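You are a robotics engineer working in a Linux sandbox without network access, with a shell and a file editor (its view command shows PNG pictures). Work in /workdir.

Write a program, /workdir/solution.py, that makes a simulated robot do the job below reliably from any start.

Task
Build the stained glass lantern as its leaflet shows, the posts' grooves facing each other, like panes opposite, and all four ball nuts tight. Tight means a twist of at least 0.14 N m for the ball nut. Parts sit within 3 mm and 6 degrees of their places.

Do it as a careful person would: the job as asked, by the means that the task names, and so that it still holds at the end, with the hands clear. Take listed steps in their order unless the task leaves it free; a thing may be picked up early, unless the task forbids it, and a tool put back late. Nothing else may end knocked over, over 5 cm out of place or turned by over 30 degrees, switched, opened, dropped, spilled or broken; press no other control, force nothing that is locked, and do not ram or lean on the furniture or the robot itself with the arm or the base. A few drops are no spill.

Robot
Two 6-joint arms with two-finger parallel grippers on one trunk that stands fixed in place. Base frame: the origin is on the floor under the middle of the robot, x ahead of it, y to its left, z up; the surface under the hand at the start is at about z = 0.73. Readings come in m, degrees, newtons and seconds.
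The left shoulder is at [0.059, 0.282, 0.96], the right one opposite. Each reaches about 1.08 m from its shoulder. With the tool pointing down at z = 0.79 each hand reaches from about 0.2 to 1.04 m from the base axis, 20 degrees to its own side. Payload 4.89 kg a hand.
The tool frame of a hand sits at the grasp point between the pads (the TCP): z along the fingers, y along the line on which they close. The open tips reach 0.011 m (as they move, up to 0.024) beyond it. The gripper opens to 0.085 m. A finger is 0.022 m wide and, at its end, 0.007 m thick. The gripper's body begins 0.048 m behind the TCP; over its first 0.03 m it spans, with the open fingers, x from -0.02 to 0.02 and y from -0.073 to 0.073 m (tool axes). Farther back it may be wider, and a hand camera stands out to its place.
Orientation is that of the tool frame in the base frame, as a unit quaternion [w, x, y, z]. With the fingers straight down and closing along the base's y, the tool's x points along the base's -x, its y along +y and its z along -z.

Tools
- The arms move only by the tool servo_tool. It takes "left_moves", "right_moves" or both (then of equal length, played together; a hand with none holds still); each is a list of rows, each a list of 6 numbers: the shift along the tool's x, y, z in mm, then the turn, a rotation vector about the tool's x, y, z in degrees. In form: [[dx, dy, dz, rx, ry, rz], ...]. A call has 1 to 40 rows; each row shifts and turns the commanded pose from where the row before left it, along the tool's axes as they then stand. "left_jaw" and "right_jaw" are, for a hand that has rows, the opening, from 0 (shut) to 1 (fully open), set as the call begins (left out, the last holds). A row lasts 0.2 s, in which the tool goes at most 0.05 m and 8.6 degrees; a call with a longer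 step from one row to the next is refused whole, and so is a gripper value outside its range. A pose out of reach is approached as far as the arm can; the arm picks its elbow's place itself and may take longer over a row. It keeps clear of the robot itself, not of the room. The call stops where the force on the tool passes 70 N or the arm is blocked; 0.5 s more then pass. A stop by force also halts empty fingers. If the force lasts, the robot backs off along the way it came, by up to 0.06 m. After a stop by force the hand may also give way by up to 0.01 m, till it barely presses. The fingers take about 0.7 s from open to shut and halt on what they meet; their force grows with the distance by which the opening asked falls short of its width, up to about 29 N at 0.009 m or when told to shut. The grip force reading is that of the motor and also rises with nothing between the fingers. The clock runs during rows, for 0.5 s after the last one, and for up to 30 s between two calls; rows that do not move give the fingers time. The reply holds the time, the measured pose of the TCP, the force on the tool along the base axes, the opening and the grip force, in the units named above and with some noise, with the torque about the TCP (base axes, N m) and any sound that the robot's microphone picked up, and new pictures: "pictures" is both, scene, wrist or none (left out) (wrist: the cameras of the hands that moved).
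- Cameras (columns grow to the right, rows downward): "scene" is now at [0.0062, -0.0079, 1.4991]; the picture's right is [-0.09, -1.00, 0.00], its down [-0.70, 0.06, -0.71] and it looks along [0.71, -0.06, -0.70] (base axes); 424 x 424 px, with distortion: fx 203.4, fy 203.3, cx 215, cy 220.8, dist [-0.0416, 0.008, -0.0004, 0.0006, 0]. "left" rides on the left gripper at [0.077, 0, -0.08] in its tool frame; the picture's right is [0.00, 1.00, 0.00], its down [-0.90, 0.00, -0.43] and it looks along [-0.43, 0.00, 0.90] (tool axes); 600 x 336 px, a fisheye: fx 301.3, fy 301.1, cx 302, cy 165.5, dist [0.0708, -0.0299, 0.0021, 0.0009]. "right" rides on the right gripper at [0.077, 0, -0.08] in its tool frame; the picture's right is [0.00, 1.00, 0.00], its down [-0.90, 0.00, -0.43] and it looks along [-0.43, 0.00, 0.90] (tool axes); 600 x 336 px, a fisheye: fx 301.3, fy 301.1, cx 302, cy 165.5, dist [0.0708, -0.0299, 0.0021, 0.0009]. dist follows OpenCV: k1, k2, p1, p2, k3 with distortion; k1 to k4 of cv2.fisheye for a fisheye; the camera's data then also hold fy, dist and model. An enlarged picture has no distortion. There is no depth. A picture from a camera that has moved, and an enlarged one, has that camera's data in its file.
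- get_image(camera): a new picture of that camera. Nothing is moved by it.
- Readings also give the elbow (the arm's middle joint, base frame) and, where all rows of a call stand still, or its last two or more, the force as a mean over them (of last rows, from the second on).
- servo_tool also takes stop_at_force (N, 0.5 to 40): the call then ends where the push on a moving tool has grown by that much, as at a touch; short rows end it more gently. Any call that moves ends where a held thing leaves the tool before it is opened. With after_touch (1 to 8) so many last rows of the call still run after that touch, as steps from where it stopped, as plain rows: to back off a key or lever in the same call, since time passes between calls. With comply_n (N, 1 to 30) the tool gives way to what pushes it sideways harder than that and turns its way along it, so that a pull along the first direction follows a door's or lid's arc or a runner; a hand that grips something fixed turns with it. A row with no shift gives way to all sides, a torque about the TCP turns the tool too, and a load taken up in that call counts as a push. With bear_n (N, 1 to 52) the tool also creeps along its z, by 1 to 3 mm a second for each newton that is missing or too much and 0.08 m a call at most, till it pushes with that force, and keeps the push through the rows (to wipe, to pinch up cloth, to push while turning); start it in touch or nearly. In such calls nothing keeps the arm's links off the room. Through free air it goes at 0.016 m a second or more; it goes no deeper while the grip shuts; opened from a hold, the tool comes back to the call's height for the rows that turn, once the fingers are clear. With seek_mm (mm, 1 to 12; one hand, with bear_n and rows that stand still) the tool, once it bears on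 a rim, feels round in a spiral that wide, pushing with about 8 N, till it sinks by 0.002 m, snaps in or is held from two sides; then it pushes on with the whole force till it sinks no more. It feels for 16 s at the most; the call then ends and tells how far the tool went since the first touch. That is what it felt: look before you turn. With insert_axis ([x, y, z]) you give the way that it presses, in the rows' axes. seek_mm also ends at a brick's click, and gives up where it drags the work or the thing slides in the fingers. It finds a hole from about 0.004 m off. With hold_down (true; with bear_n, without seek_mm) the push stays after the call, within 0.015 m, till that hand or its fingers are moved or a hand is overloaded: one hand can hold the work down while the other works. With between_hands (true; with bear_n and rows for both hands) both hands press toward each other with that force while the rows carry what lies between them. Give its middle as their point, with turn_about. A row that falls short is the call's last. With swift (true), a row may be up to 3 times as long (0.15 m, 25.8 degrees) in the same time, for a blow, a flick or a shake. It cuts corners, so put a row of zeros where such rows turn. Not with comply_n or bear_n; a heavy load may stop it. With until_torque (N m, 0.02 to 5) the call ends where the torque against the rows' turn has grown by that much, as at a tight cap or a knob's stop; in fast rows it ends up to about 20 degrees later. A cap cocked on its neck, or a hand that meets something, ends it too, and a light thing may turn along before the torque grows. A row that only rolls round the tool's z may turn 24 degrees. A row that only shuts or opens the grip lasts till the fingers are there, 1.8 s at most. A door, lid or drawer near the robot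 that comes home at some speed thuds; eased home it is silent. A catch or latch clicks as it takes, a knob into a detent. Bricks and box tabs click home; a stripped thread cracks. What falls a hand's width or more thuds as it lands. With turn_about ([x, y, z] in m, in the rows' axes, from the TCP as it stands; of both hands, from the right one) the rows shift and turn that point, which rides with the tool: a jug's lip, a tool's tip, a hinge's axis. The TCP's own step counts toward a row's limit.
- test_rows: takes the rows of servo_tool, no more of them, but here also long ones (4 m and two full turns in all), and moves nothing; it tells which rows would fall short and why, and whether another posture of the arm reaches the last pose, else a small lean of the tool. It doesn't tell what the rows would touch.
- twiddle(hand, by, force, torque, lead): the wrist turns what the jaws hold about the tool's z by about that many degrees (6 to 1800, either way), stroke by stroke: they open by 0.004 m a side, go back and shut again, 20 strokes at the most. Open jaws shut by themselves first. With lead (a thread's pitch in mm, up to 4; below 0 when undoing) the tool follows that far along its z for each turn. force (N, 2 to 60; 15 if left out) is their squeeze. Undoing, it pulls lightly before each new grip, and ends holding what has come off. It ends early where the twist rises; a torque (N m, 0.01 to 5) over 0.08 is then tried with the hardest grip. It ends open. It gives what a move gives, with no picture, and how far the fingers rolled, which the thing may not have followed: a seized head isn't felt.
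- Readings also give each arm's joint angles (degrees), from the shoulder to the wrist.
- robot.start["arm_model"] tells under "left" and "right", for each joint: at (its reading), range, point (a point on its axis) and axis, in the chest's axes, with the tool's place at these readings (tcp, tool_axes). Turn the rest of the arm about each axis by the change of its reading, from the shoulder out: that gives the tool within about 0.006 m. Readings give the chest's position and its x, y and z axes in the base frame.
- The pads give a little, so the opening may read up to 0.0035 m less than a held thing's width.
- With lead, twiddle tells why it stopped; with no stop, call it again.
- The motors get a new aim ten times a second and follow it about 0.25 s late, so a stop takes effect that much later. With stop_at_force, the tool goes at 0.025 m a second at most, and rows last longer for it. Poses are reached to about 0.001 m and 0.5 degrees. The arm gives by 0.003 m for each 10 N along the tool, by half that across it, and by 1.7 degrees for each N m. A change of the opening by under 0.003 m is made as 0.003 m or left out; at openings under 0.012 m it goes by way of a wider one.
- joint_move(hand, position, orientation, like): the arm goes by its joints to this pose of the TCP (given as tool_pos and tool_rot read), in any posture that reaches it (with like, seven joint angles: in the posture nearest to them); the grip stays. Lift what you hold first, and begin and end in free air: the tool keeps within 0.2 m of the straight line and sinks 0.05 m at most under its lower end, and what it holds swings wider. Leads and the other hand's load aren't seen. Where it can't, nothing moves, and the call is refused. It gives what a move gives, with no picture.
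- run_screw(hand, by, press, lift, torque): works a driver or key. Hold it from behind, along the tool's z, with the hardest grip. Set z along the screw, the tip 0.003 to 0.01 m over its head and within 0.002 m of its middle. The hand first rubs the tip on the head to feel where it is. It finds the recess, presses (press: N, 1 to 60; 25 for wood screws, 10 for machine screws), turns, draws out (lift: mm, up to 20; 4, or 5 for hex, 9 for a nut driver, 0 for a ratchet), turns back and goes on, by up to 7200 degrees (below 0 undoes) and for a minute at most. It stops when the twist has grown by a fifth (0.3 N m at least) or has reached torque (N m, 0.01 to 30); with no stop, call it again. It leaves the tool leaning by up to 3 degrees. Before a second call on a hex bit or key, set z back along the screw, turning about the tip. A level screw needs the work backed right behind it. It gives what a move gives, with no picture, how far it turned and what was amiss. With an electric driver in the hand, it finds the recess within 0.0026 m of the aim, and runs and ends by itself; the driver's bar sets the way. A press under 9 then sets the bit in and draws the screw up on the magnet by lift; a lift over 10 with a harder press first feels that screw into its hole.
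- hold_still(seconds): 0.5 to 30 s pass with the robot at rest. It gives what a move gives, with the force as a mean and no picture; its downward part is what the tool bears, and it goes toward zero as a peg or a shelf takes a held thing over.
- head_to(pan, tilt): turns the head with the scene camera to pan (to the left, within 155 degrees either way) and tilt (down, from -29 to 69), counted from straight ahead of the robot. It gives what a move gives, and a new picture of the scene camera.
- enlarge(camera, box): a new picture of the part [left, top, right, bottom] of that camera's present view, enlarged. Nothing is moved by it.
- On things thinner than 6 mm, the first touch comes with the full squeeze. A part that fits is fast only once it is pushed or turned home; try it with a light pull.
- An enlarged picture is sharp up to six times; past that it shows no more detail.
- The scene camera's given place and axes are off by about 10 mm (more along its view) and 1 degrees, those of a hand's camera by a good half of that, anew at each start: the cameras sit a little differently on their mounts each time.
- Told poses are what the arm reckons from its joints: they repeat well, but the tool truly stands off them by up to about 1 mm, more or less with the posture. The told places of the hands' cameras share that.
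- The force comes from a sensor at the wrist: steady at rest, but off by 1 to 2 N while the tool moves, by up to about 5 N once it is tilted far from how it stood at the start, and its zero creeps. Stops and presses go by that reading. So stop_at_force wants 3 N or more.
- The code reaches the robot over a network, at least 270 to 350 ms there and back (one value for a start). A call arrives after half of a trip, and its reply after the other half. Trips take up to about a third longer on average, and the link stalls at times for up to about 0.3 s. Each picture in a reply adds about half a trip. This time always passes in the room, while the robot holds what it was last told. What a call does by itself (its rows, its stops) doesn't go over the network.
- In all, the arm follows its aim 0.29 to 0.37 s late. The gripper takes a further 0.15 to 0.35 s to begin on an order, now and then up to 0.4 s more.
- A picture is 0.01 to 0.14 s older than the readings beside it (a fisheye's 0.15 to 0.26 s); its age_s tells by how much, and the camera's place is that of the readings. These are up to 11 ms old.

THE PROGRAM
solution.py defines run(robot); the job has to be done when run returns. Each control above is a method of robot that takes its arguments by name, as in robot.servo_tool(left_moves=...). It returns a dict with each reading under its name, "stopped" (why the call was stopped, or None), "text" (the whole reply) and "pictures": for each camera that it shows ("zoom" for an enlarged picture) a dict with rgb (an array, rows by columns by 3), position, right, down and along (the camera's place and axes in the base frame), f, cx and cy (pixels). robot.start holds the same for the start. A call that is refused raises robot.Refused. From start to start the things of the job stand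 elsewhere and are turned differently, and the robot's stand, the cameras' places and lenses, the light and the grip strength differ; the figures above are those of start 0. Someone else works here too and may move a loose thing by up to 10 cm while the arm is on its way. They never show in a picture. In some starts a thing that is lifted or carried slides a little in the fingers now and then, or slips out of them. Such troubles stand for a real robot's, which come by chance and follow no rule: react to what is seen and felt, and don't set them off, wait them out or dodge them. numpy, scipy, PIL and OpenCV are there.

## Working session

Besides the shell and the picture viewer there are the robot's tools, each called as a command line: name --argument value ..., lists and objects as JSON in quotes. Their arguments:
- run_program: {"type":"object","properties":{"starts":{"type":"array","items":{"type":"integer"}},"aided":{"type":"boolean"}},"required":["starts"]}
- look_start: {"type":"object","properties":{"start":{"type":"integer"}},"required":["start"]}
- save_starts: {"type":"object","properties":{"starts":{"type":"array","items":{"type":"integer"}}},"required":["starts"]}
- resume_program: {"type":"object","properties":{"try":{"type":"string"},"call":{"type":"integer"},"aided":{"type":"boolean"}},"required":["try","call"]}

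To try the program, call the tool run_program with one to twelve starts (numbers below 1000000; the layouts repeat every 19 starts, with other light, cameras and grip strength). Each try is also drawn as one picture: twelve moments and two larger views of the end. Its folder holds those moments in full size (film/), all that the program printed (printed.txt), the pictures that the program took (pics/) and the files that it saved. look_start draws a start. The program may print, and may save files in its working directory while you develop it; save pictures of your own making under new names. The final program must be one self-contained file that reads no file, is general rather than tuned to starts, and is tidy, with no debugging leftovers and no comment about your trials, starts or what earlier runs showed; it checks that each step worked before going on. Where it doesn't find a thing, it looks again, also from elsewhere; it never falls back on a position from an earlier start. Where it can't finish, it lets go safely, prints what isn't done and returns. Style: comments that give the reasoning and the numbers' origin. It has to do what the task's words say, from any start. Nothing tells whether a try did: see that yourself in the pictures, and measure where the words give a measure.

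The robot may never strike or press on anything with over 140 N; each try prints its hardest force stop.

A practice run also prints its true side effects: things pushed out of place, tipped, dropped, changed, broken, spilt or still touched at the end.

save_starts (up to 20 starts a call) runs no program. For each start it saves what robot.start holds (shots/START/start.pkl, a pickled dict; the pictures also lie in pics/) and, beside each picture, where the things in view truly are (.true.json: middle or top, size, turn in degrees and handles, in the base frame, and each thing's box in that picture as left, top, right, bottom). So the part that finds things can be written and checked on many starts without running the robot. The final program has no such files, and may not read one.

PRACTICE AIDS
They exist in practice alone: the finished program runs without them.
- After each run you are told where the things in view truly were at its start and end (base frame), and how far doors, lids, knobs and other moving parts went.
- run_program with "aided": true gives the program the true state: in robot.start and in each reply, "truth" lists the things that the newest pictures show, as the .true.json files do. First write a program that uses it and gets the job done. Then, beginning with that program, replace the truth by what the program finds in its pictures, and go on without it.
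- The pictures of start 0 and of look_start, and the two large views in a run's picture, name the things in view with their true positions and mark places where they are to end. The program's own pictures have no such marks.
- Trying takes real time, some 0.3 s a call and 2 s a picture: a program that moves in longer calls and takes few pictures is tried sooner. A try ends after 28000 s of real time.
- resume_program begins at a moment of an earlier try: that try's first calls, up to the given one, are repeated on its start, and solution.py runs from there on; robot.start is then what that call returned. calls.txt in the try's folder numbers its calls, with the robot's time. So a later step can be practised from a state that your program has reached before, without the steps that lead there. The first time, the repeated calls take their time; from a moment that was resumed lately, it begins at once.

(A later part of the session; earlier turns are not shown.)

```bash
cd /workdir; head -c 29000 src/g_kinds.py
```

```text
# ---------------------------------------------------------------- the parts, and how to hold them

# The pose is the tool's, in the part's frame. Fingers that stop short of it by spare still get a hold.
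Grasp = namedtuple('Grasp', 'pose width cost spare', defaults=(0, 4))


def round_boxes(radius, height):
    """Three boxes that together hold a cylinder closely."""
    return [(-a * radius, a * radius, -b * radius, b * radius, 0, height) for a, b in ((1, 0.45), (0.8, 0.8), (0.45, 1))]


def diameters(height, width, depth, step=15):
    return [(Z * height, rot(Z * yaw) @ Y, width, depth) for yaw in range(0, 180, step)]


class Kind:
    """What is known of one kind of part.

    boxes: its bulk. skin: the part of its surface that shows the colour by which it is found.
    pinches: (middle, axis, width, depth): where the fingers can shut on it, and how far past that middle
    their tips may go. Those at the first one's height serve to build it in, with the tips at the height tips.
    rocks: from this tilt it falls back upright; that is well short of where its weight stands over its edge.
    lies: the other tilts at which it can be laid down.
    """

    def __init__(self, shape, boxes, pinches, tips, rocks=0, skin=None, gap=14.0, middle=None, lies=(90, 180)):
        self.shape, self.boxes, self.pinches, self.skin, self.gap = shape, boxes, pinches, skin or shape, gap
        self.rocks, self.tilts = rocks, [*range(0, rocks + 1, 8), *lies]
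        self.middle = Z * (middle or (self.skin.vertices[:, 2].max() + self.skin.vertices[:, 2].min()) / 2)
        self.grasps = [Grasp(hand_pose((*place[:2], tips + tip_z(width)), heading(axis) + turn), width)
                       for place, axis, width, _ in pinches if place[2] == pinches[0][0][2] for turn in (-90, 90)]
        self.balls = np.vstack([self.fill(np.reshape(b, (3, 2))) for b in boxes])
        self.bulk = join(box(*b).blind() for b in boxes)

    @staticmethod
    def fill(bounds):
        radius = min(np.ptp(bounds, axis=1).min() / 2, 10)
        lines = [np.linspace(a + radius, b - radius, int((b - a - 2 * radius) / 16 + 1.99)) for a, b in bounds]
        return np.array([(x, y, z, radius) for x in lines[0] for y in lines[1] for z in lines[2]])

    def wide(self, width):
        return min(width + self.gap, 85)


KINDS = {
    # The base is only slid, by the square part of a rod.
    'base': Kind(BASE, [(-66, 66, -66, 66, 0, PLATE)]
                 + [(x * ROD_AT - 3.5, x * ROD_AT + 3.5, y * ROD_AT - 3.5, y * ROD_AT + 3.5, 0, ROD_TOP) for x, y in CORNERS],
                 [(np.array([x * ROD_AT, y * ROD_AT, 115]), axis, 6.9, 12) for x, y in CORNERS for axis in (X, Y)], 103),
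    # The tips have to end above the ring that takes the dish, and above the dish that takes the light.
    'dish': Kind(DISH, round_boxes(23, 11.3), diameters(5.6, 46.2, 12), 4.5, 72),
    'light': Kind(LIGHT, round_boxes(19, 16), diameters(7.2, 38.2, 12), 7.5, 64, lathe([(19.1, 14.5), (0, 14.5)])),
    'post': Kind(POST, [(-10, 10, -10, 10, 0, POST_H)], diameters(POST_H - 16, 20, 9, 90), POST_H - 27, gap=10, lies=[90]),
    # A pane that lies flat can only be taken by its edges; one that stands on a long edge, only by its faces.
    'pane': Kind(PANE, [(-PANE_W / 2, PANE_W / 2, -2, 2, 0, PANE_H)],
                 [(np.array([x, 0, z]), Y, PANE_T, 12) for x, z in ((0, PANE_H - 16), (0, 16), (-22, PANE_H / 2), (22, PANE_H / 2))]
                 + [(Z * z, X, PANE_W, 4) for z in (20, PANE_H / 2, PANE_H - 20)],
                 PANE_H - 28, rocks=-1, lies=[90]),
    'frame': Kind(FRAME, [(-59, 59, -59, -31, 0, FRAME_H), (-59, 59, 31, 59, 0, FRAME_H), (-59, -31, -31, 31, 0, FRAME_H),
                          (31, 59, -31, 31, 0, FRAME_H)],
                  [(45 * s * axis + 4 * Z, axis, 28, 4) for axis in (X, Y) for s in (-1, 1)], 0.8, 48),
    # A nut that has rolled against something can still be taken by its ends.
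    'nut': Kind(NUT, round_boxes(10, 12) + [(-6, 6, -6, 6, 12, 25)], diameters(7, 20, 9, 10) + [(Z * 12.5, Z, 25, 9)],
                2.0, 32, middle=8),
    'roof': Kind(ROOF, [(-35, 35, -35, 35, 0, 12), (-22, 22, -22, 22, 12, 24), (-10, 10, -10, 10, 24, 52)],
                 diameters(46, 17.9, 9) + diameters(7.3, 70.1, 7, 90), 37, 48, lathe([(31, 8.7), (8, 32)], 4)),
}


class Part:
    def __init__(self, kind, name):
        self.type, self.kind, self.name = kind, KINDS[kind], name
        self.pose = None        # where it is, or was last seen
        self.lost = False       # it has left the fingers, and has not been looked for since
        self.astray = False     # it has fallen or was moved, so it may lie in any way
        self.leans = False      # it was spotted in a pose that may be none of the usual ones
        self.tried = []         # places where it seemed to lie, since it was last measured
        self.missed = []        # tool poses at which the fingers did not get hold of it
        self.held = None        # its pose in the tool frame, while it is in a hand
        self.taken = None       # the same, as it was when the fingers shut or when it last slid
        self.width = None       # of the pinch in which it is held
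        self.seat = None        # its pose in the frame of the base, once it is built in
        self.slot = None        # of a pane, its pose on the board
        self.colours = None     # of a pane, as it stood there

    def grasp(self):
        return Grasp(inv(self.held), self.width)

    def outline(self, T=None, margin=0.0):
        """Corners of its boxes in the base frame."""
        corners = [(x, y, z) for b in np.array(self.kind.boxes) + margin * np.array([-1, 1] * 3)
                   for x in b[:2] for y in b[2:4] for z in b[4:]]
        return apply(self.pose if T is None else T, corners)


def levelled(T, kind, axis=None):
    """The pose turned about the part's middle till one of its axes, the steepest if none is named, is vertical."""
    up = max([*T[:3, :3].T, *-T[:3, :3].T], key=lambda a: a[2]) if axis is None else T[:3, :3] @ axis
    R = rot(unit(np.cross(up, Z)) * np.degrees(np.arccos(min(up[2], 1)))) @ T[:3, :3]
    return pose(apply(T, kind.middle) - R @ kind.middle, R)


def overturned(T, kind):
    """End for end in the same place. A post, whose grooves swap, and the frame are then just as they were."""
    return T @ shift(z=kind.shape.vertices[:, 2].max()) @ spin(unit((1, 1, 0)), 180)


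def lowest(T, balls):
    return (apply(T, balls[:, :3])[:, 2] - balls[:, 3]).min()


def by_its_top(grasp):
    """Whether this is how a pane is held to be built in."""
    return grasp.width == PANE_T and grasp.pose[2, 2] < -0.7


def landings(kind, grasp):
    """(tilt, pose over a table at z = 0) in which a part that is held like this can be set down, the best first.
    Those past kind.rocks leave it lying."""
    balls = moved_balls(grasp.pose, hand_balls(round(grasp.width)))
    fingers = balls[:, 3] < 4
    body = np.vstack([np.c_[kind.shape.vertices, np.zeros(len(kind.shape.vertices))], balls[fingers]])
    rest = np.vstack([balls[~fingers], moved_balls(grasp.pose, np.array([(0, 0, -Arm.HAND, 76)]))])
    if grasp.width == PANE_T:               # leaned over so far, a pane falls flat
        options = [(90, spin(X, 50) @ hand_pose((0, 0, 0), 0) @ inv(grasp.pose))] * int(not by_its_top(grasp))
    elif abs(grasp.pose[2, 1]) > 0.5:       # held by its ends
        options = [(90, hand_pose((0, 0, 0), 0) @ inv(grasp.pose))]
    else:
        options = [(tilt, spin(grasp.pose[:3, 1], sign * tilt)) for tilt in kind.tilts for sign in (1, -1)[:1 + (0 < tilt < 180)]]
    for tilt, T in options:
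        T = shift(z=0.7 - lowest(T, body)) @ T
        if lowest(T, rest) > 3 and (T @ grasp.pose)[2, 2] < -0.05:
            yield tilt, T


def leaning_grasps(part):
    """Grasps of a part however it lies, with the hand at any lean. The finger tips go as low as the ground
    lets them or, at a cost, stay higher to clear a board's edge."""
    ground = apply(part.pose, part.kind.shape.vertices)[:, 2].min() + (-0.3 if part.type == 'pane' else 0.7)
    for place, axis, width, depth in part.kind.pinches:
        middle, axis = apply(part.pose, place), part.pose[:3, :3] @ axis
        deep = width == PANE_T and middle[2] < apply(part.pose, part.kind.middle)[2] + 12
        for y in (axis, -axis) if abs(axis[2]) < (0.7 if width == PANE_T else 0.5) and not deep else ():
            x = unit(np.cross(Z, y))
            for lean in (-33, -22, -11, 0, 11, 22, 33, 45):
                # The more the hand leans, the nearer the lower corner of its pads comes to the middle.
                side, down = np.sign(lean) * PAD, np.cross(x, y)
                T = (pose(middle, np.c_[x, y, down]) @ shift(-side * (1 - abs(lean) / 45), 0, depth)
                     @ spin(Y, lean) @ shift(side, 0, -tip_z(width)))
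                rise = max(ground - min(lowest(T, hand_balls(round(w))) for w in (width, part.kind.wide(width))), 0) / -down[2]
                for back in [rise] + [depth - left for left in (3, 1) if depth - left > rise + 1]:
                    if back < depth - 0.5:
                        yield Grasp(inv(part.pose) @ shift(*-back * down) @ T, width,
                                    abs(lean) / 12 + 8 * abs(y[2]) + 3 * max(back - depth + 4, 0), min(depth - back + 0.5, 5))


# ---------------------------------------------------------------- measuring a part in close pictures

def in_colour(picture, material):
    """The picture with nothing in it but how much each pixel looks like the material."""
    out = copy(picture)
    out.plain = True
    out.logs = np.dstack([cv2.GaussianBlur(MATERIALS[material](*cv2.split(against_table(picture))), (0, 0), 2)] * 3)
    return out


def agreement(picture, shape):
    """For a picture from in_colour: its share inside the shape's outline less that in a band round it."""
    mask = silhouette(picture, apply(inv(picture.camera), shape.vertices), shape.faces)
    side = int(np.sqrt(mask.sum()) / 6) * 2 + 1
    free = silhouette(picture, apply(inv(picture.hand.mount), picture.own.vertices), picture.own.faces) == 0
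    inside, band = free & (mask > 0), free & (cv2.dilate(mask, np.ones((side, side), np.uint8)) > mask)
    share = picture.logs[::2, ::2, 0]
    return float(share[inside].mean() - share[band].mean()) if inside.any() and band.any() else 0.0


def crossing(pictures, points):
    """The point nearest to the rays from each camera through its point."""
    across = [np.eye(3) - np.outer(*[unit(point - at(p.camera))] * 2) for p, point in zip(pictures, points)]
    return np.linalg.lstsq(sum(across), sum(A @ point for A, point in zip(across, points)), rcond=None)[0]


def attitudes(part, yaw):
    """The ways in which a small part may lie: flat, or tilted on a board's edge; a nut mostly on its side."""
    tilts = {'nut': [(90, 20), (110, 20), (68, 30), (20, 60), (180, 360)], 'frame': [(10, 90)]}.get(part.type, [(18, 45)])
    if part.astray and part.type != 'nut':
        tilts += [(8, 90), (35, 30), (55, 30)] + [(tilt, 20) for tilt in (90, 115, 140) if part.type in ('dish', 'light', 'roof')]
    level = rot(Z * yaw) @ (rot(Y * 90) @ rot(Z * 90) if part.type in ('post', 'pane') else np.eye(3))
    return [level] + [rot(rot(Z * (yaw + way)) @ Y * tilt) @ level for tilt, step in tilts for way in range(0, 360, step)]


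def measure_small(part, pictures, others, room):
    """Pose of a low part from pictures that show it near where it is expected, and how sure that is."""
    material, heights, pattern, size, yaws = LOOKS[part.type]
    near, kind, spots, reach = apply(part.pose, part.kind.middle), part.kind, [], 40 if part.astray else 22
    for picture in pictures:
        view = Overview([picture], near, size + reach, 1.0)
        found = [s for s in view.spots(material, [near[2] - TABLE], pattern, size, yaws, 0.3) if norm(s[1:3] - near[:2]) < reach]
        if not found:
            return part.pose, 0.0
        spots.append(found[:3])

    def doubt(pair):
        """Where two alike lie side by side, both pictures have to mean the same one."""
        return 0.1 * norm(np.subtract(*pair)[1:3]) + sum(0.02 * norm(s[1:3] - near[:2]) - s[0] for s in pair)
    pair = min(product(*spots), key=doubt)
    middle = crossing(pictures, [np.r_[s[1:3], near[2]] for s in pair])
    middle[2] = np.clip(middle[2], TABLE, near[2] + 2 * reach - 32)
    plain = [in_colour(p, material) for p in pictures]

    def score(T):
        return min(agreement(p, kind.skin.placed(T)) for p in plain)

    def either_way(T):
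        return [T] + [overturned(T, kind)] * (part.type == 'dish' and part.astray)

    def afloat(T):
        """What to take off for a pose in which the part would hang in the air or sink into something."""
        gap = room.gaps(np.c_[apply(T, kind.shape.vertices), np.zeros(len(kind.shape.vertices))], (part.name,)).min()
        return 0.02 * np.clip(abs(gap) - 2, 0, 8)
    guesses = [pose(middle - R @ kind.middle, R) for R in attitudes(part, pair[1][3])]
    level, guesses = guesses[0], sorted(guesses, key=score, reverse=True)[:6]
    if part.type == 'nut':          # its outline is much the same end for end
        guesses += [T @ shift(z=19) @ spin(X, 180) for T in guesses[:2]]
    fits = [fit_pose(plain, kind.skin, T, (3, 3, 4, 10, 10, 10), (24, 12, 6), shift(*middle), others, 8)[0] for T in guesses]
    if part.type == 'nut':          # polished brass has many edges of its own, so its colour counts as much
        fits = [fit_pose(pictures, NUT, T, (1, 1, 1, 3, 3, 3), (6, 4, 3), shift(*middle), others, 4) for T in fits]
        fits = [(T, (quality + score(T)) / 2) for T, quality in fits]
    else:
        guesses = [U for T in sorted(fits, key=score)[-3:] + [level] for U in either_way(T)]
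        fits = [fit_pose(pictures, kind.shape, T, (2, 2, 3, 6, 6, 4), (16, 8, 4, 3), shift(*middle), others) for T in guesses]
    T, quality = max(fits, key=lambda r: r[1] - afloat(r[0]))
    if part.type == 'nut':
        return levelled(T, kind) if tilt_of(T) < 8 else T, quality
    # What lies nearly flat most likely lies quite flat, on the table or on a board. A round part's outline hardly tells its tilt.
    levels = [levelled(T, kind)] if np.abs(T[2, :3]).max() > 0.985 else []
    levels += either_way(shift(*apply(T, kind.middle) - kind.middle)) if part.type in ('dish', 'light') else []
    table, free = pictures[0].hand.table, 0.05 if part.type == 'pane' else 1
    # A pane's leads look a little short, which a fit would make up for by sinking it into the table.
    fits = [f for f in fits if not levels or apply(f[0], kind.shape.vertices)[:, 2].min() > table - 2]
    for level, ground in product(levels, (table, table + BOARD)):
        guess = shift(z=ground - apply(level, kind.shape.vertices)[:, 2].min()) @ level
        T, quality = fit_pose(pictures, kind.shape, guess, (2, 2, 0.7 * free, 0.3 * free, 0.3 * free, 2), (16, 8, 4, 3),
                              shift(*middle), others)
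        fits.append((T, quality * 1.08))
    T, quality = max(fits, key=lambda r: r[1] - afloat(r[0]))
    if part.type == 'dish' and abs(T[2, 2]) > 0.5:      # only the edge of its hollow tells which way up it lies
        T = T if T[2, 2] > 0 else overturned(T, kind)
        if part.astray and max(fit_pose([p], HOLLOW, T, [0.3] * 6, (3, 3))[1] for p in pictures) < 0.35:
            T = overturned(T, kind)
    return T, quality


def groove_turns(pictures, T, others):
    """For each quarter turn of a post, how much the pictures speak for its grooves being there.
    A face counts for more the more of its groove would show; over 0.8 of a true groove's edges are confirmed."""
    ends, faces = POST.vertices[POST.edges[:, :2]], np.zeros(4)
    groove = Shape(POST.vertices, POST.faces,
                   POST.edges[((ends[..., 0] > 5) & (np.abs(ends[..., 1]) < 3)).all(1) & (ends[..., 2].max(1) > 1)])
    for k, picture in product(range(4), pictures):
        U = T @ spin(Z, 90 * k)
        shown = len(edge_points(picture, (groove.placed(U) + picture.cover() + others.blind()).placed(inv(picture.camera)), 3)[0])
        quality = fit_pose([picture], groove, U, (0.3, 0.3, 0.5, 0.01, 0.01, 0.5), (4, 3), others=others, spacing=3)[1]
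        faces[k] += (quality - 0.65) * np.sqrt(shown) * (shown >= 12)
    return faces + np.roll(faces, -1)


def measure_post(part, pictures, others):
    """A standing post: first as a plain bar, then which way its grooves face."""
    bar = lathe([(10, 0), (10, POST_H), (0, POST_H)], 4) + lathe([(3.85, POST_H - 0.1), (3.85, POST_H)], 4)
    guess = part.pose
    if part.astray and not part.leans:
        plain = [in_colour(p, 'beech') for p in pictures]
        guess = max((flat((*at(part.pose)[:2] + (x, y), pictures[0].hand.table + z), yaw)
                     for x in range(-14, 15, 4) for y in range(-14, 15, 4) for z in (0, BOARD) for yaw in range(0, 90, 18)),
                    key=lambda T: sum(agreement(p, bar.placed(T)) for p in plain))
    T = max((fit_pose(pictures, bar, shift(x, y) @ guess, (3, 3, 1, 0.3, 0.3, 5), (24, 12, 6), others=others, spacing=8)
             for x, y in product((0, -4, 4), repeat=2)), key=lambda r: r[1])[0]
    T = T @ spin(Z, 90 * groove_turns(pictures, T, others).argmax())
    return fit_pose(pictures, POST, T, (0.5, 0.5, 1, 0.3, 0.3, 1), (6, 4, 3), others=others)


def measure_pane(part, pictures, others):
    """A pane in its slot, where it leans to one side or the other. One that fell may stand on the rails against its neighbour."""
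    def best(guesses):
        return max((fit_pose(pictures, PANE, part.pose @ T, (3, 3, 1, 2, 0.3, 2), (20, 10, 5, 3), part.pose, others)
                    for T in guesses), key=lambda r: r[1])
    found = best(shift(x, y) @ spin(X, lean) for lean in (-2, 2) for x in (-3, 3) for y in (-5, 0, 5))
    if found[1] > 0.65:
        return found
    return max(found, best(shift(0, y, z) @ spin(X, lean) for lean in (-26, -18, -10, 0, 10, 18, 26)
                           for y in (-10, -3, 3, 10) for z in (0, 14)), key=lambda r: r[1])


def colours(part, pictures, others):
    """The tints of a pane's glass, with NaN where no picture shows it well."""
    face, out = apply(part.pose, GLASS.reshape(-1, 3)), np.full((GLASS.size // 3, 2), np.nan)
    for picture in pictures:
        if abs(unit(at(picture.camera) - face.mean(0)) @ part.pose[:3, 1]) > 0.12:
            view = inv(picture.camera)
            uv = picture.project(face)
            seen = picture.holds(uv) & ~hidden(apply(view, face), (picture.cover() + others).placed(view))
            out[seen] = against_table(picture)[tuple(uv[seen, ::-1].astype(int).T)][:, :2]
    return out.reshape(*GLASS.shape[:2], 2)


def like_glass(tone, a, b, _):
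    """How much a pixel looks like glass of a tone. The light and the slant change its strength, but hardly its hue."""
    ratio = (a + 1j * b) / tone
    return ramp(ratio.real, 0.2, 0.5) * ramp(np.abs(np.angle(ratio, deg=True)), 30, 15)


def markings(part, lot):
    """Points on a part, the materials that it shows, and for each point the number of its material."""
    if part.colours is not None:
        strong = np.nan_to_num(np.linalg.norm(part.colours, axis=2)) > 0.35       # ivory is too much like the table
        tones, labels = kmeans2(part.colours[strong], 4, minit='++', seed=0)
        return GLASS[strong], [partial(like_glass, complex(*tone)) for tone in tones], labels
    skin, material = part.kind.skin, LOOKS[part.type][0]
    if part.type == 'light':        # on its side it shows its tin
        skin, material = skin + lathe([(19.1, 0), (19.1, 14.5)]), 'grey'
    quads = skin.vertices[skin.faces]
    areas = np.linalg.norm(np.cross(quads[:, 2] - quads[:, 0], quads[:, 3] - quads[:, 1]), axis=1)
    points = lot.dirichlet([0.6] * 4, (80, 1)) @ lot.choice(quads, 80, p=areas / areas.sum())
    return points[:, 0], [MATERIALS[material]], np.zeros(80, int)


def free_depths(picture, room, alike):
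    """For every fourth pixel: how far from the camera a thing can be and still be told from what is known.
    It may seem to sink into that a little. Before the things named in alike, which have its colours, it does not show."""
    rows, columns = np.indices(picture.rgb[::4, ::4].shape[:2]) * 4 + 1.5
    rays = np.dstack([(np.dstack([columns, rows]) - picture.middle) / picture.f, np.ones(rows.shape)])
    depths = 2e3 * (1 - silhouette(picture, apply(inv(picture.hand.mount), picture.own.vertices), picture.own.faces)[::2, ::2])
    for name, boxes in room.things.items():
        for T, half in boxes:
            camera = inv(T) @ picture.camera
            walls = (np.array([-half, half])[:, None, None] - at(camera)) / (rays @ camera[:3, :3].T + 1e-9)
            first, last = walls.min(0).max(2), walls.max(0).min(2)
            depths = np.where((0 < first) & (first < last), np.minimum(depths, 0 if name in alike else first + 8), depths)
    return depths


def likely_poses(part, pictures, depths, near, lot):
    """(pose, score) of the ways near a place in which a part's surface falls on its colours in all pictures, the best first.
    It may lean or hang in any way, so many poses are drawn by lot, and the best climb on by random steps."""
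    points, materials, labels = markings(part, lot)
    points = points - part.kind.middle
    shares = [[material(*cv2.split(tint[::2, ::2])) for material in materials] for tint in map(against_table, pictures)]

    def blurred(width):
        return [np.array([cv2.GaussianBlur(m, (0, 0), width) for m in share]) for share in shares]

    def score(places, labels):
        """A point that a picture cannot show counts a fifth."""
        total = 0
        for picture, share, depth in zip(pictures, maps, depths):
            seen = apply(inv(picture.camera), places.reshape(-1, 3))
            uv = picture.pixels(seen)
            u, v = np.clip(uv.T / 2, 0, len(share[0]) - 1).astype(int).reshape(2, *places.shape[:-1])
            shown = picture.holds(uv).reshape(u.shape) & (seen[:, 2].reshape(u.shape) < depth[v // 2, u // 2])
            total = total + np.where(shown, share[labels, v, u], 0.2).mean(-1)
        return total / len(pictures)

    def scores(middles, turns):
        return score(middles[..., None, :] + points @ turns.swapaxes(-1, -2), labels)

    def varied(middles, turns, reached):
        """The best of each group of poses in which the part takes up about the same space, the best first."""
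        order = np.argsort(-reached)
        space = np.c_[middles, (turns * points.std(0) @ turns.swapaxes(-1, -2)).reshape(-1, 9)][order]
        return order[np.sort(np.unique(np.round(space / 12), axis=0, return_index=True)[1])]

    def random_turns(spread, *count):
        return Rotation.from_rotvec(lot.normal(0, spread, (np.prod(count), 3)), degrees=True).as_matrix().reshape(*count, 3, 3)
    maps, cloud = blurred(3), near + lot.uniform((-190, -190, 0), (190, 190, 200), (400000, 3))
    seeds = np.array([cloud[np.argsort(-score(cloud[:, None], k))[:400]] for k in range(len(materials))])
    anchors, turns = lot.integers(len(points), size=40000), random_turns(360, 40000)
    middles = seeds[labels[anchors], lot.integers(400, size=40000)] - (turns @ points[anchors, :, None])[..., 0]
    reached = scores(middles, turns)
    for step, keep in ((8, 400), (5, 200), (3, 100), (1.5, 60), (0.8, 30)):
        best = varied(middles, turns, reached)[:keep]
        maps, middles, turns = blurred(step / 2 + 0.5), middles[best], turns[best]
        for _ in range(6):
            tried = (middles[:, None] + lot.normal(0, step / 2, (len(best), 20, 3)), random_turns(step, len(best), 20) @ turns[:, None])
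            tried[0][:, 0], tried[1][:, 0] = middles, turns
            found = scores(*tried)
            middles, turns, reached = (t[np.arange(len(best)), found.argmax(1)] for t in (*tried, found))
    return [(pose(middles[k] - turns[k] @ part.kind.middle, turns[k]), reached[k]) for k in varied(middles, turns, reached)]


def measure_leaning(part, pictures, near, room, others):
    """Pose of a part that may lie in any way, and how sure that is. The colours propose poses and the edges decide."""
    lot, middle, fits = np.random.default_rng(0), part.kind.middle, []
    family = next((kin for kin in (('post', 'frame'), ('nut', 'dish')) if part.type in kin), part.type)
    depths = [free_depths(p, room, [name for name in room.things if name.startswith(family)]) for p in pictures]

    def try_from(T, step, share):
        T = T @ shift(*middle) @ nudge(step) @ shift(*-middle)
        T, quality = fit_pose(pictures, part.kind.shape, T, [5] * 6, (24, 12, 6, 3), shift(*apply(T, middle)), others, 8, spare=1)
        if -4 < room.gaps(moved_balls(T, part.kind.balls)).min() < 8:       # it rests on something, and cannot stand in it
            fits.append((quality + share / 2, len(fits), T, quality, share))
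    for (T, share), n in product(likely_poses(part, pictures, depths, near, lot)[:16], range(6)):
        # The colours hardly tell how a post is rolled.
        try_from(T @ spin(Z, 15 * n * (part.type == 'post')), lot.normal(0, 3.5 * (n > 0), 6), share)
    if not fits:
        return None, 0
    # Long edges fit as well when the part is shifted along them.
    *_, T, _, share = max(fits)
    for step in np.vstack([np.eye(6)[:3] * way for way in (-16, -8, 8, 16)]):
        try_from(T, step, share)
    T, quality = max(fits)[2:4]
    return overturned(T, part.kind) if part.type in ('post', 'frame') and T[2, 2] < 0 else T, quality


def follow(part, picture, guess, spread, axes=None, others=None):
    """Pose of a part near a guess from one picture, and how sure that is."""
    picture = copy(picture)
    picture.plain = part.type == 'nut'
    return fit_pose([picture], part.kind.shape, guess, spread, (20, 10, 5, 3), axes, others)


def lead_end(along, across, step):
    """For a patch in which a lead runs down the rows, from its two slopes: how much each spot looks like the
    middle of the lead's round end. Its sides have to lead up to there unbroken, and not go on."""
    def edges(slope, places):
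        strength = np.linalg.norm(slope, axis=2)
        kernel = np.zeros((2 * int(12 / step) + 1, 2 * int(r / step + 1) + 1), np.float32)
        kernel[tuple((np.round(np.array(places) / step).astype(int) + np.array(kernel.shape) // 2).T)] = 1
        return cv2.filter2D(strength / (strength + 0.15), -1, kernel / kernel.sum())
    r = PANE_T / 2
    inside, beyond = np.arange(-12, 0, step), np.arange(r, 2 * r, step)
    cap = [edges(along * c + across * s, [(r * c, r * s)]) for c, s in (rot(Z * a)[:2, 0] for a in range(-50, 51, 25))]
    return (np.mean(cap, axis=0) + edges(across, [(a, b) for a in inside for b in (-r, r)])
            - edges(across, [(a, b) for a in beyond for b in (-r, r)]) - 2 * edges(along, [(a, 0) for a in inside]))


def measure_edge_on(part, picture):
    """A pane that is held by its faces is only a line to the camera. Three marks on that line tell how it has
    slid and turned: its two ends, and the glint on the top corner, 1.4 mm short of that corner's middle."""
    r, step = PANE_T / 2, 0.2
    corners = apply(part.taken, [(s * (PANE_W / 2 - r), 0, z) for s in (-1, 1) for z in (r, PANE_H - r)])
    steps, sides, pads = np.arange(-34, 16, step), np.arange(-4, 4.1, step), shift(z=tip_z(PANE_T) - 6)
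    slopes, offsets, margins = [], [], []
    for which, sign, glint in ((X + Z, 1, False), (X - Z, 1, True), (-X - Z, -1, False)):
        corner = max(corners, key=lambda c: c @ which)
        way = sign * unit(np.cross(Y, corner - at(picture.hand.mount)))
        uv = picture.project(apply(picture.tool, corner + steps[:, None, None] * way + sides[:, None] * Y))
        patch = cv2.remap(picture.logs, *uv.T.reshape(2, len(steps), -1).astype(np.float32), cv2.INTER_LINEAR,
                          borderMode=cv2.BORDER_REPLICATE)
        along, across = np.gradient(patch, step, axis=(0, 1))
        if glint:
            score = cv2.blur(-along[..., 2], (9, 5))[:, np.abs(sides) < 0.7].max(1)
        else:
            score = lead_end(along, across, step)[:, np.abs(sides) < 1.5].max(1)
        score[steps < (-22 if sign < 0 else -12)] = -1
        best = steps[score.argmax()]
        margins.append(score.max() - score[np.abs(steps - best) > 2.5].max())
        offsets.append(best - (1.4 if glint else 0.3))
        slopes.append((way[0], way[2], np.radians(way @ np.cross(Y, corner - at(pads)))))
    # Each mark is good to 0.3 mm and the pose at the grasp to 1 mm and 1 degree, unless the pane has slid out.
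    J = np.array(slopes)
    for slide in (1, 10):
        x, z, turn = np.linalg.solve(J.T @ J + np.diag([0.3, 0.3 / slide, 0.3]) ** 2, J.T @ offsets)
        if z < 2:
            break
    pads = picture.tool @ pads
    T = pads @ shift(x, 0, z) @ spin(Y, turn) @ inv(pads) @ picture.tool @ part.taken
    return inv(picture.tool) @ follow(part, picture, T, (0, 0.5, 0, 0.2, 0, 0.4), pads)[0], min(
```

```bash
cd /workdir; tail -c +29001 src/g_kinds.py; cat src/h_scene.py
```

```text
margins[0], margins[2]) + 0.1


def measure_held(part, picture):
    """Pose of a part in the tool frame. Between the flat pads it can only slide along x and z and turn about y."""
    if part.width == PANE_T:
        return measure_edge_on(part, picture)

    def attempt(x, z, turn, spread):
        return follow(part, picture, pads @ shift(x, 0, z) @ spin(Y, turn) @ inv(pads) @ picture.tool @ part.taken, spread, pads)
    pads = picture.tool @ shift(z=tip_z(part.width) - 6)
    may_turn = part.type != 'nut'           # its outline hardly shows a turn, and its glints feign one
    T, quality = attempt(0, 0, 0, (1, 0.7, 0.7, 0.3, 0.5 + 0.5 * may_turn, 0.4))
    if quality < 0.75:
        slid = max((attempt(x, z, turn, (3, 0.7, 3, 0.5, 0.5 + 4.5 * may_turn, 0.7))
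                    for x in (-4, 0, 4) for z in (0, 5) for turn in {-8 * may_turn, 0, 8 * may_turn}), key=lambda r: r[1])
        if slid[1] > max(quality + 0.1, 0.5):
            T, quality = slid
            part.taken = inv(picture.tool) @ T
    return inv(picture.tool) @ T, quality


# ---------------------------------------------------------------- knowing the table

class Bench:
    """The two hands, the parts, and where everything is."""

    def __init__(self, robot):
        self.robot, self.room = robot, Room()
        self.left, self.right = Hand(robot, 'left', self.room), Hand(robot, 'right', self.room)
        self.left.other, self.right.other = self.right, self.left
        self.active = self.left
        self.base, self.dish, self.light, self.frame, self.roof = (
            Part(kind, kind) for kind in ('base', 'dish', 'light', 'frame', 'roof'))
        self.posts, self.panes, self.nuts = ([Part(kind, f'{kind} {n}') for n in (1, 2, 3, 4)] for kind in ('post', 'pane', 'nut'))
        self.parts = [self.base, self.dish, self.light, *self.posts, *self.panes, self.frame, *self.nuts, self.roof]
        self.overview = self.rack = None
        self.front = self.back = self.side = None       # the table's edges: two values of x and one of y

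    def use(self, hand):
        """Only one arm is over the table at a time."""
        if self.active is not hand:
            self.active.park()
            self.active = hand
        return hand

    def lay(self, part, T):
        """Notes where a part is. What is built in goes along with the base."""
        part.pose = T
        self.room.put(part.name, T, part.kind.boxes)
        for other in self.parts if part is self.base else ():
            if other.seat is not None:
                self.lay(other, T @ other.seat)

    def around(self, part, reach=170):
        """The bulk of the other parts near this one, which may hide some of it."""
        return join([NOTHING] + [p.kind.bulk.placed(p.pose) for p in self.parts
                                 if p is not part and p.pose is not None and p.held is None and p.seat is None
                                 and norm(at(p.pose) - at(part.pose)) < reach])

    def lantern(self):
        """The base and what is built in, in the base's frame. Glass and polished brass only hide things."""
        shapes = [BASE]
        for part in self.parts:
            if part.seat is not None:
                shapes.append((part.kind.shape if part.type in ('dish', 'post', 'frame') else part.kind.bulk).placed(part.seat))
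        return join(shapes)

    # ---- the first look

    def scan(self, hand, y, rows=((930, 25), (650, 10), (370, 0))):
        """Pictures of a strip of the table, 750 mm wide, from a height that clears all but the walls."""
        pictures = []
        for x, slant in rows:
            views = [hand.viewpoint(np.array([x, y, TABLE]), 430 / np.cos(np.radians(slant + more)), yaw, slant + more)
                     for yaw, more in ((0, 0), (0, -12), (-90, 0), (90, 0), (180, 15))]
            view = next((T for T in views if self.use(hand).route(T, 85)), None)
            if view is not None:
                hand.travel(view, 85)
                pictures += [hand.picture([left, 0, left + 220, 220]) for left in (85, 295)]
        if not pictures:
            raise Trouble(f'the {hand.side} hand has no place to look from')
        hand.wood = table_tint(pictures) if hand.wood is None else hand.wood
        return pictures

    def survey(self):
        self.left.park()
        self.active = self.right
        pictures = self.scan(self.right, -290)
        pictures += self.scan(self.left, 140)
        self.note_room(Overview(pictures), 15)
        if not self.spot(self.base, self.tidy(Overview(pictures))):
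            self.search(self.left, self.base)
        # Nothing else is known yet, so the hands keep above the height of the tallest part.
        self.room.put('unknown', shift(z=TABLE), [(200, 1200, -800, 800, 0, 165)])
        for hand in (self.left, self.right):
            self.calibrate(self.use(hand))
        self.room.remove('unknown')
        self.room.put_table(min(self.left.table, self.right.table) - 0.5)
        self.overview = Overview(pictures)
        self.note_room(self.overview, 3)
        view = self.tidy(Overview(pictures))
        self.note_rack(view)
        for part in (self.frame, self.roof, self.dish, self.light, *self.nuts):
            self.spot(part, self.tidy(view))
        self.note_tray()

    def note_room(self, view, margin):
        self.front, self.back, self.side, sheets = room_limits(view)
        self.room.put('walls', np.eye(4), [(self.back - margin, 2000, -1500, 1500, 0, 2000),
                                           (-500, 2000, -1500, self.side + margin, 0, 2000)])
        for n in range(3):
            self.room.remove(f'leaflet {n}')
        for n, (T, half) in enumerate(sheets[:3]):
            # A leaflet leans back from its foot, on a stand.
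            self.room.put(f'leaflet {n}', T, [(LEAFLET_LEAN * z - margin, 250, -half - margin, half + margin, z, z + 80)
                                              for z in (0, 80, 160, 240)])

    def note_rack(self, view):
        for attempt in range(3):
            found = [s for s in view.spots(*LOOKS['rack'], least=0.35) if s[2] > self.base.pose[1, 3]]      # it stands on the left
            if found:
                break
            view = self.tidy(Overview(self.scan(self.left, (220, 60)[attempt % 2], ((800, 10), (600, 0), (420, 0)))))
        else:
            raise Trouble('the posts were not found')
        _, x, y, yaw = found[0]
        rack = flat((x, y, TABLE + BOARD), yaw)
        # The panes stand on that side of the posts on which their board goes on.
        board = view.layer('board', BOARD)[0]
        rack = max((rack, rack @ spin(Z, 180)), key=lambda T: board[np.linalg.norm(view.grid - apply(T, (60, 0, 0))[:2], axis=2) < 22].mean())
        self.lay_rack(rack)
        # All that stands beyond the rack belongs to someone else.
        edge = apply(rack, [(x, y, 0) for x in RACK[0][:2] for y in RACK[0][2:4]])[:, 1].max()
        self.room.put('other kit', shift(z=TABLE), [(200, 1200, edge + 35, 900, 0, 160)])

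    def lay_rack(self, T):
        self.rack = T
        self.room.put('rack', T, RACK)
        for post, pane, peg in zip(self.posts, self.panes, PEGS):
            pane.slot = T @ shift(ROWS, peg)
            self.lay(pane, pane.slot)
            if post.pose is None or not post.astray and norm(at(post.pose) - apply(T, (0, peg, 0))) < 25:
                self.lay(post, T @ shift(0, peg))

    def refine_rack(self, post, T):
        """A post that is measured on its peg, at T, tells the board's place better than the overview did."""
        yaw = yaw_of(self.rack) + wrap(yaw_of(T) - yaw_of(self.rack), 90)
        rack = flat(at(T), yaw) @ shift(0, -PEGS[self.posts.index(post)])
        if not post.astray and norm(at(rack) - at(self.rack)) < 20:
            self.lay_rack(rack)

    def note_tray(self):
        if self.frame.pose is not None:
            view = Overview(self.overview.pictures, at(self.frame.pose), 300, 2.0)
            for _, x, y, yaw in view.spots(*LOOKS['tray'], least=0.3)[:1]:
                seen = [p for p in view.pictures if p.hand is self.right]
                tray = fit_pose(seen, box(*TRAY), flat((x, y, self.right.table), yaw), (8, 8, 0.5, 0.1, 0.1, 3), (24, 12, 6, 4))[0]
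                tray = max((tray, tray @ spin(Z, 180)), key=lambda T: (inv(T) @ self.frame.pose)[0, 3])
                self.room.put('tray', tray, [TRAY] + TRAY_BARS)

    def calibrate(self, hand):
        """Finds how the camera sits on its hand: only the true mount makes all views of the base agree."""
        def scene(x):
            base = BASE.placed(self.base.pose @ nudge(x[6:]))
            return [(base + p.cover()).placed(inv(p.tool @ MOUNT @ nudge(x[:6]))) for p in pictures]
        for attempt in range(3):
            pictures = []
            for yaw, slant in ((0, 25), (60, 0), (130, 25), (0, -5), (-70, 25), (-140, 5)):
                hand.look(apply(self.base.pose, (0, 0, 50)), 290, yaw + 20 * attempt, slant, 30)
                pictures.append(hand.picture_of(self.base.outline(), 1.3))
            spread = (10, 10, 12, 0.6, 0.6, 0.6, 12, 12, 2, 0.2, 0.2, 4)
            x, quality = fit(pictures, scene, spread, (60, 40, 24, 12, 6, 3, 3), spacing=7)
            if np.sort(quality)[1] > 0.6:
                hand.mount = MOUNT @ nudge(x[:6])
                self.lay(self.base, self.base.pose @ nudge(x[6:]))
                hand.table = self.base.pose[2, 3]
                return
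            self.search(hand, self.base)
        raise Trouble(f'the {hand.side} camera could not be calibrated')

    # ---- finding one part

    def tidy(self, view, but=None):
        """Hides all in an overview that is known, except the boards and one part with what is built on it."""
        sought = [p.name for p in self.parts if p is but or but is self.base and p.seat is not None]
        for name, boxes in self.room.things.items():
            if name not in ('table', 'trunk', 'walls', 'tray', 'rack', 'unknown', *sought):
                view.hide(boxes)
        return view

    def spot(self, part, view, lift=0):
        """Looks for a part in an overview: on the table, or lifted by the lantern. Of several like it,
        it takes the one nearest to where it was; a place that has twice proved wrong is passed over."""
        looks = [look for look in LOOKS if look.endswith(part.type)]
        if part is self.base:           # what is built on it hides it more and more
            looks = ['base'] + ['posted base'] * any(p.seat is not None for p in self.posts) + ['framed base'] * (self.frame.seat is not None)
        found = [(*s, look) for look in looks for s in view.spots(LOOKS[look][0], np.add(LOOKS[look][1], lift), *LOOKS[look][2:])
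                 if self.front < s[1] < self.back and s[2] > self.side and sum(norm(s[1:3] - place) < 25 for place in part.tried) < 2
                 and (not lift or norm(s[1:3] - at(self.base.pose)[:2]) < 85)]
        found = [s for s in found if s[0] > 0.8 * max(found)[0]]
        if found:
            _, x, y, yaw, look = max(found) if part.pose is None else min(found, key=lambda s: norm(s[1:3] - at(part.pose)[:2]))
            part.tried.append(np.array([x, y]))
            if part is self.base or look == 'standing post':
                self.lay(part, flat((x, y, TABLE + lift), yaw if part.pose is None else yaw_of(part.pose) + wrap(yaw - yaw_of(part.pose), 90)))
            else:
                R = attitudes(part, yaw)[0]
                self.lay(part, pose((x, y, TABLE + lift + LOOKS[look][1][0]) - R @ part.kind.middle, R))
        return bool(found)

    def spot_near(self, hand, part, near, yaw):
        """Looks for a part round a place on the table, and on the lantern if that stands there."""
        try:
            hand.look(near, 400, yaw, 12, 85)
        except Blind:
            return False
        pictures = [hand.picture([left, 0, left + 300, 300]) for left in (60, 240)]
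        if self.spot(part, self.tidy(Overview(pictures, near, 260), part)):
            return True
        if part is self.base or norm(near - at(self.base.pose)) > 160:
            return False
        view = Overview(pictures, at(self.base.pose), 200)
        for other in self.parts:
            if other.seat is not None and other.type in ('nut', 'dish') and part.type == 'nut':
                view.hide(self.room.things[other.name])
        lifts = [NUT_Z - 10] * any(post.seat is not None for post in self.posts) + [PLATE]
        return any(self.spot(part, view, lift) for lift in lifts)

    def spot_leaning(self, hand, part, near):
        """Looks round a place from four sides for a part that leans or hangs on something."""
        pictures = []
        for yaw in range(0, 360, 90):
            with suppress(Blind):
                hand.look(near + 60 * Z, 360, yaw, 30, 85, taken=[p.camera for p in pictures])
                pictures.append(hand.picture([132, 0, 468, 336]))
        if len(pictures) < 3:
            return False
        self.room.remove(part.name)
        T, quality = measure_leaning(part, pictures, near, self.room, self.around(part, 300) + self.lantern().placed(self.base.pose))
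        log(' leaning', part.name, '%.2f' % quality, quality and pp(T))
        if quality > 0.65:
            self.lay(part, T)
            part.leans = True
        return part.leans

    def search(self, hand, part, attempt=0):
        """Looks for a part round where it was last seen, then over the whole table from other places."""
        part.astray, part.lost, part.leans = True, False, False
        if part.pose is not None:
            near = apply(part.pose, part.kind.middle) * [1, 1, 0] + Z * TABLE
            looks = [partial(self.spot_near, hand, part, near, yaw - 70 * attempt) for yaw in (0, 100)]
            if part is not self.base:
                looks.insert(0 if attempt == 1 else 2, partial(self.spot_leaning, hand, part, near))
            if any(look() for look in looks):
                return
        for y in (-280, -60, 160):
            if self.spot(part, self.tidy(Overview(self.scan(hand, y, ((900, 20), (700, 0), (520, 0), (340, 0)))), part)):
                return
        part.tried = []
        raise Trouble(f'the {part.name} was not found')

    def measure(self, hand, part, attempt):
        """Measures a part in two close views, a quarter turn apart; says whether it is where it was expected."""
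        tall = tilt_of(part.pose) < {'post': 10, 'pane': 45}.get(part.type, 0)
        target = apply(part.pose, part.kind.middle + Z * 35 * tall)
        distance = {'base': 330, 'frame': 240, 'post': 240, 'pane': 240}.get(part.type, 200) + 40 * part.astray
        yaw = (yaw_of(part.pose) if part.type == 'pane' else hand.yaw()) + 40 * attempt
        pictures, slant = [], 30 if part.type == 'nut' else 20       # from above, a nut's two ends look alike
        for yaws in ((yaw, yaw + 180), (yaw - 90, yaw + 90)):
            hand.look(target, distance, min(yaws, key=lambda a: abs(wrap(a - hand.yaw() / 2))), slant, 85,
                      (part.name,), [p.camera for p in pictures])
            pictures.append(hand.picture_of(part.outline(margin=22 if part.astray else 10)))
        others = self.around(part)
        if part is self.base:
            T, quality = fit_pose(pictures, self.lantern(), part.pose, (10, 10, 1, 0.2, 0.2, 4), (60, 40, 24, 12, 6, 3),
                                  others=others, spacing=7)
        elif tall:
            T, quality = (measure_post if part.type == 'post' else measure_pane)(part, pictures, others)
        else:
            T, quality = measure_small(part, pictures, others, self.room)
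        if part.leans and quality < 0.7:
            odd = fit_pose(pictures, part.kind.shape, part.pose, [2] * 6, (16, 8, 4, 3), shift(*apply(part.pose, part.kind.middle)),
                           others + self.lantern().placed(self.base.pose))
            log(' odd', pp(odd[0]), '%.2f' % odd[1])
            T, quality = odd if odd[1] > max(quality + 0.1, 0.6) else (T, quality)
        if quality < 0.5:
            return False
        if part.type == 'post':
            T = T @ spin(Z, 90 * groove_turns(pictures, T, others).argmax())
            self.refine_rack(part, T)
        self.lay(part, T)
        part.tried = []
        return part.type != 'pane' or self.read_pane(part, colours(part, pictures, others))

    def locate(self, hand, part):
        """Finds a loose part and measures it. Where this hand cannot look, the other one does."""
        last, placed = part.pose, not part.lost
        try:
            for attempt in range(5):
                if part.pose is None or part.lost or attempt > (part.type == 'pane'):
                    self.search(self.use(hand), part, attempt // 2)
                for eye in (hand, hand.other):
                    with suppress(Blind):
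                        if self.measure(self.use(eye), part, attempt):
                            return self.use(hand)
                        break
                else:           # there is no closer view than those in which it was spotted
                    if part.leans:
                        return self.use(hand)
            raise Trouble(f'the {part.name} was not recognised')
        except Trouble:         # the next search is to begin where this one did
            part.pose = last
            self.room.put(part.name, last, part.kind.boxes if placed and last is not None else [])
            raise

    def read_pane(self, pane, seen):
        """Keeps the first good view of a pane's colours. Once it has fallen, they tell which pane it is and which end is its top."""
        pane.slot = pane.slot if pane.astray else pane.pose
        if np.isfinite(seen[..., 0]).sum() < 30:
            return pane.colours is not None and not pane.astray
        if pane.colours is None:
            pane.colours = seen
        elif pane.astray:
            known = [(p.colours, x, z) for p in self.panes if p.colours is not None for x in (1, -1) for z in (1, -1)]
            pane.colours, _, z = min(known, key=lambda k: np.ma.masked_invalid(np.abs(seen[::k[1], ::k[2]] - k[0])).mean() or 9)
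            if z < 0:
                self.lay(pane, pane.pose @ shift(z=PANE_H) @ spin(Y, 180))
        return True
```

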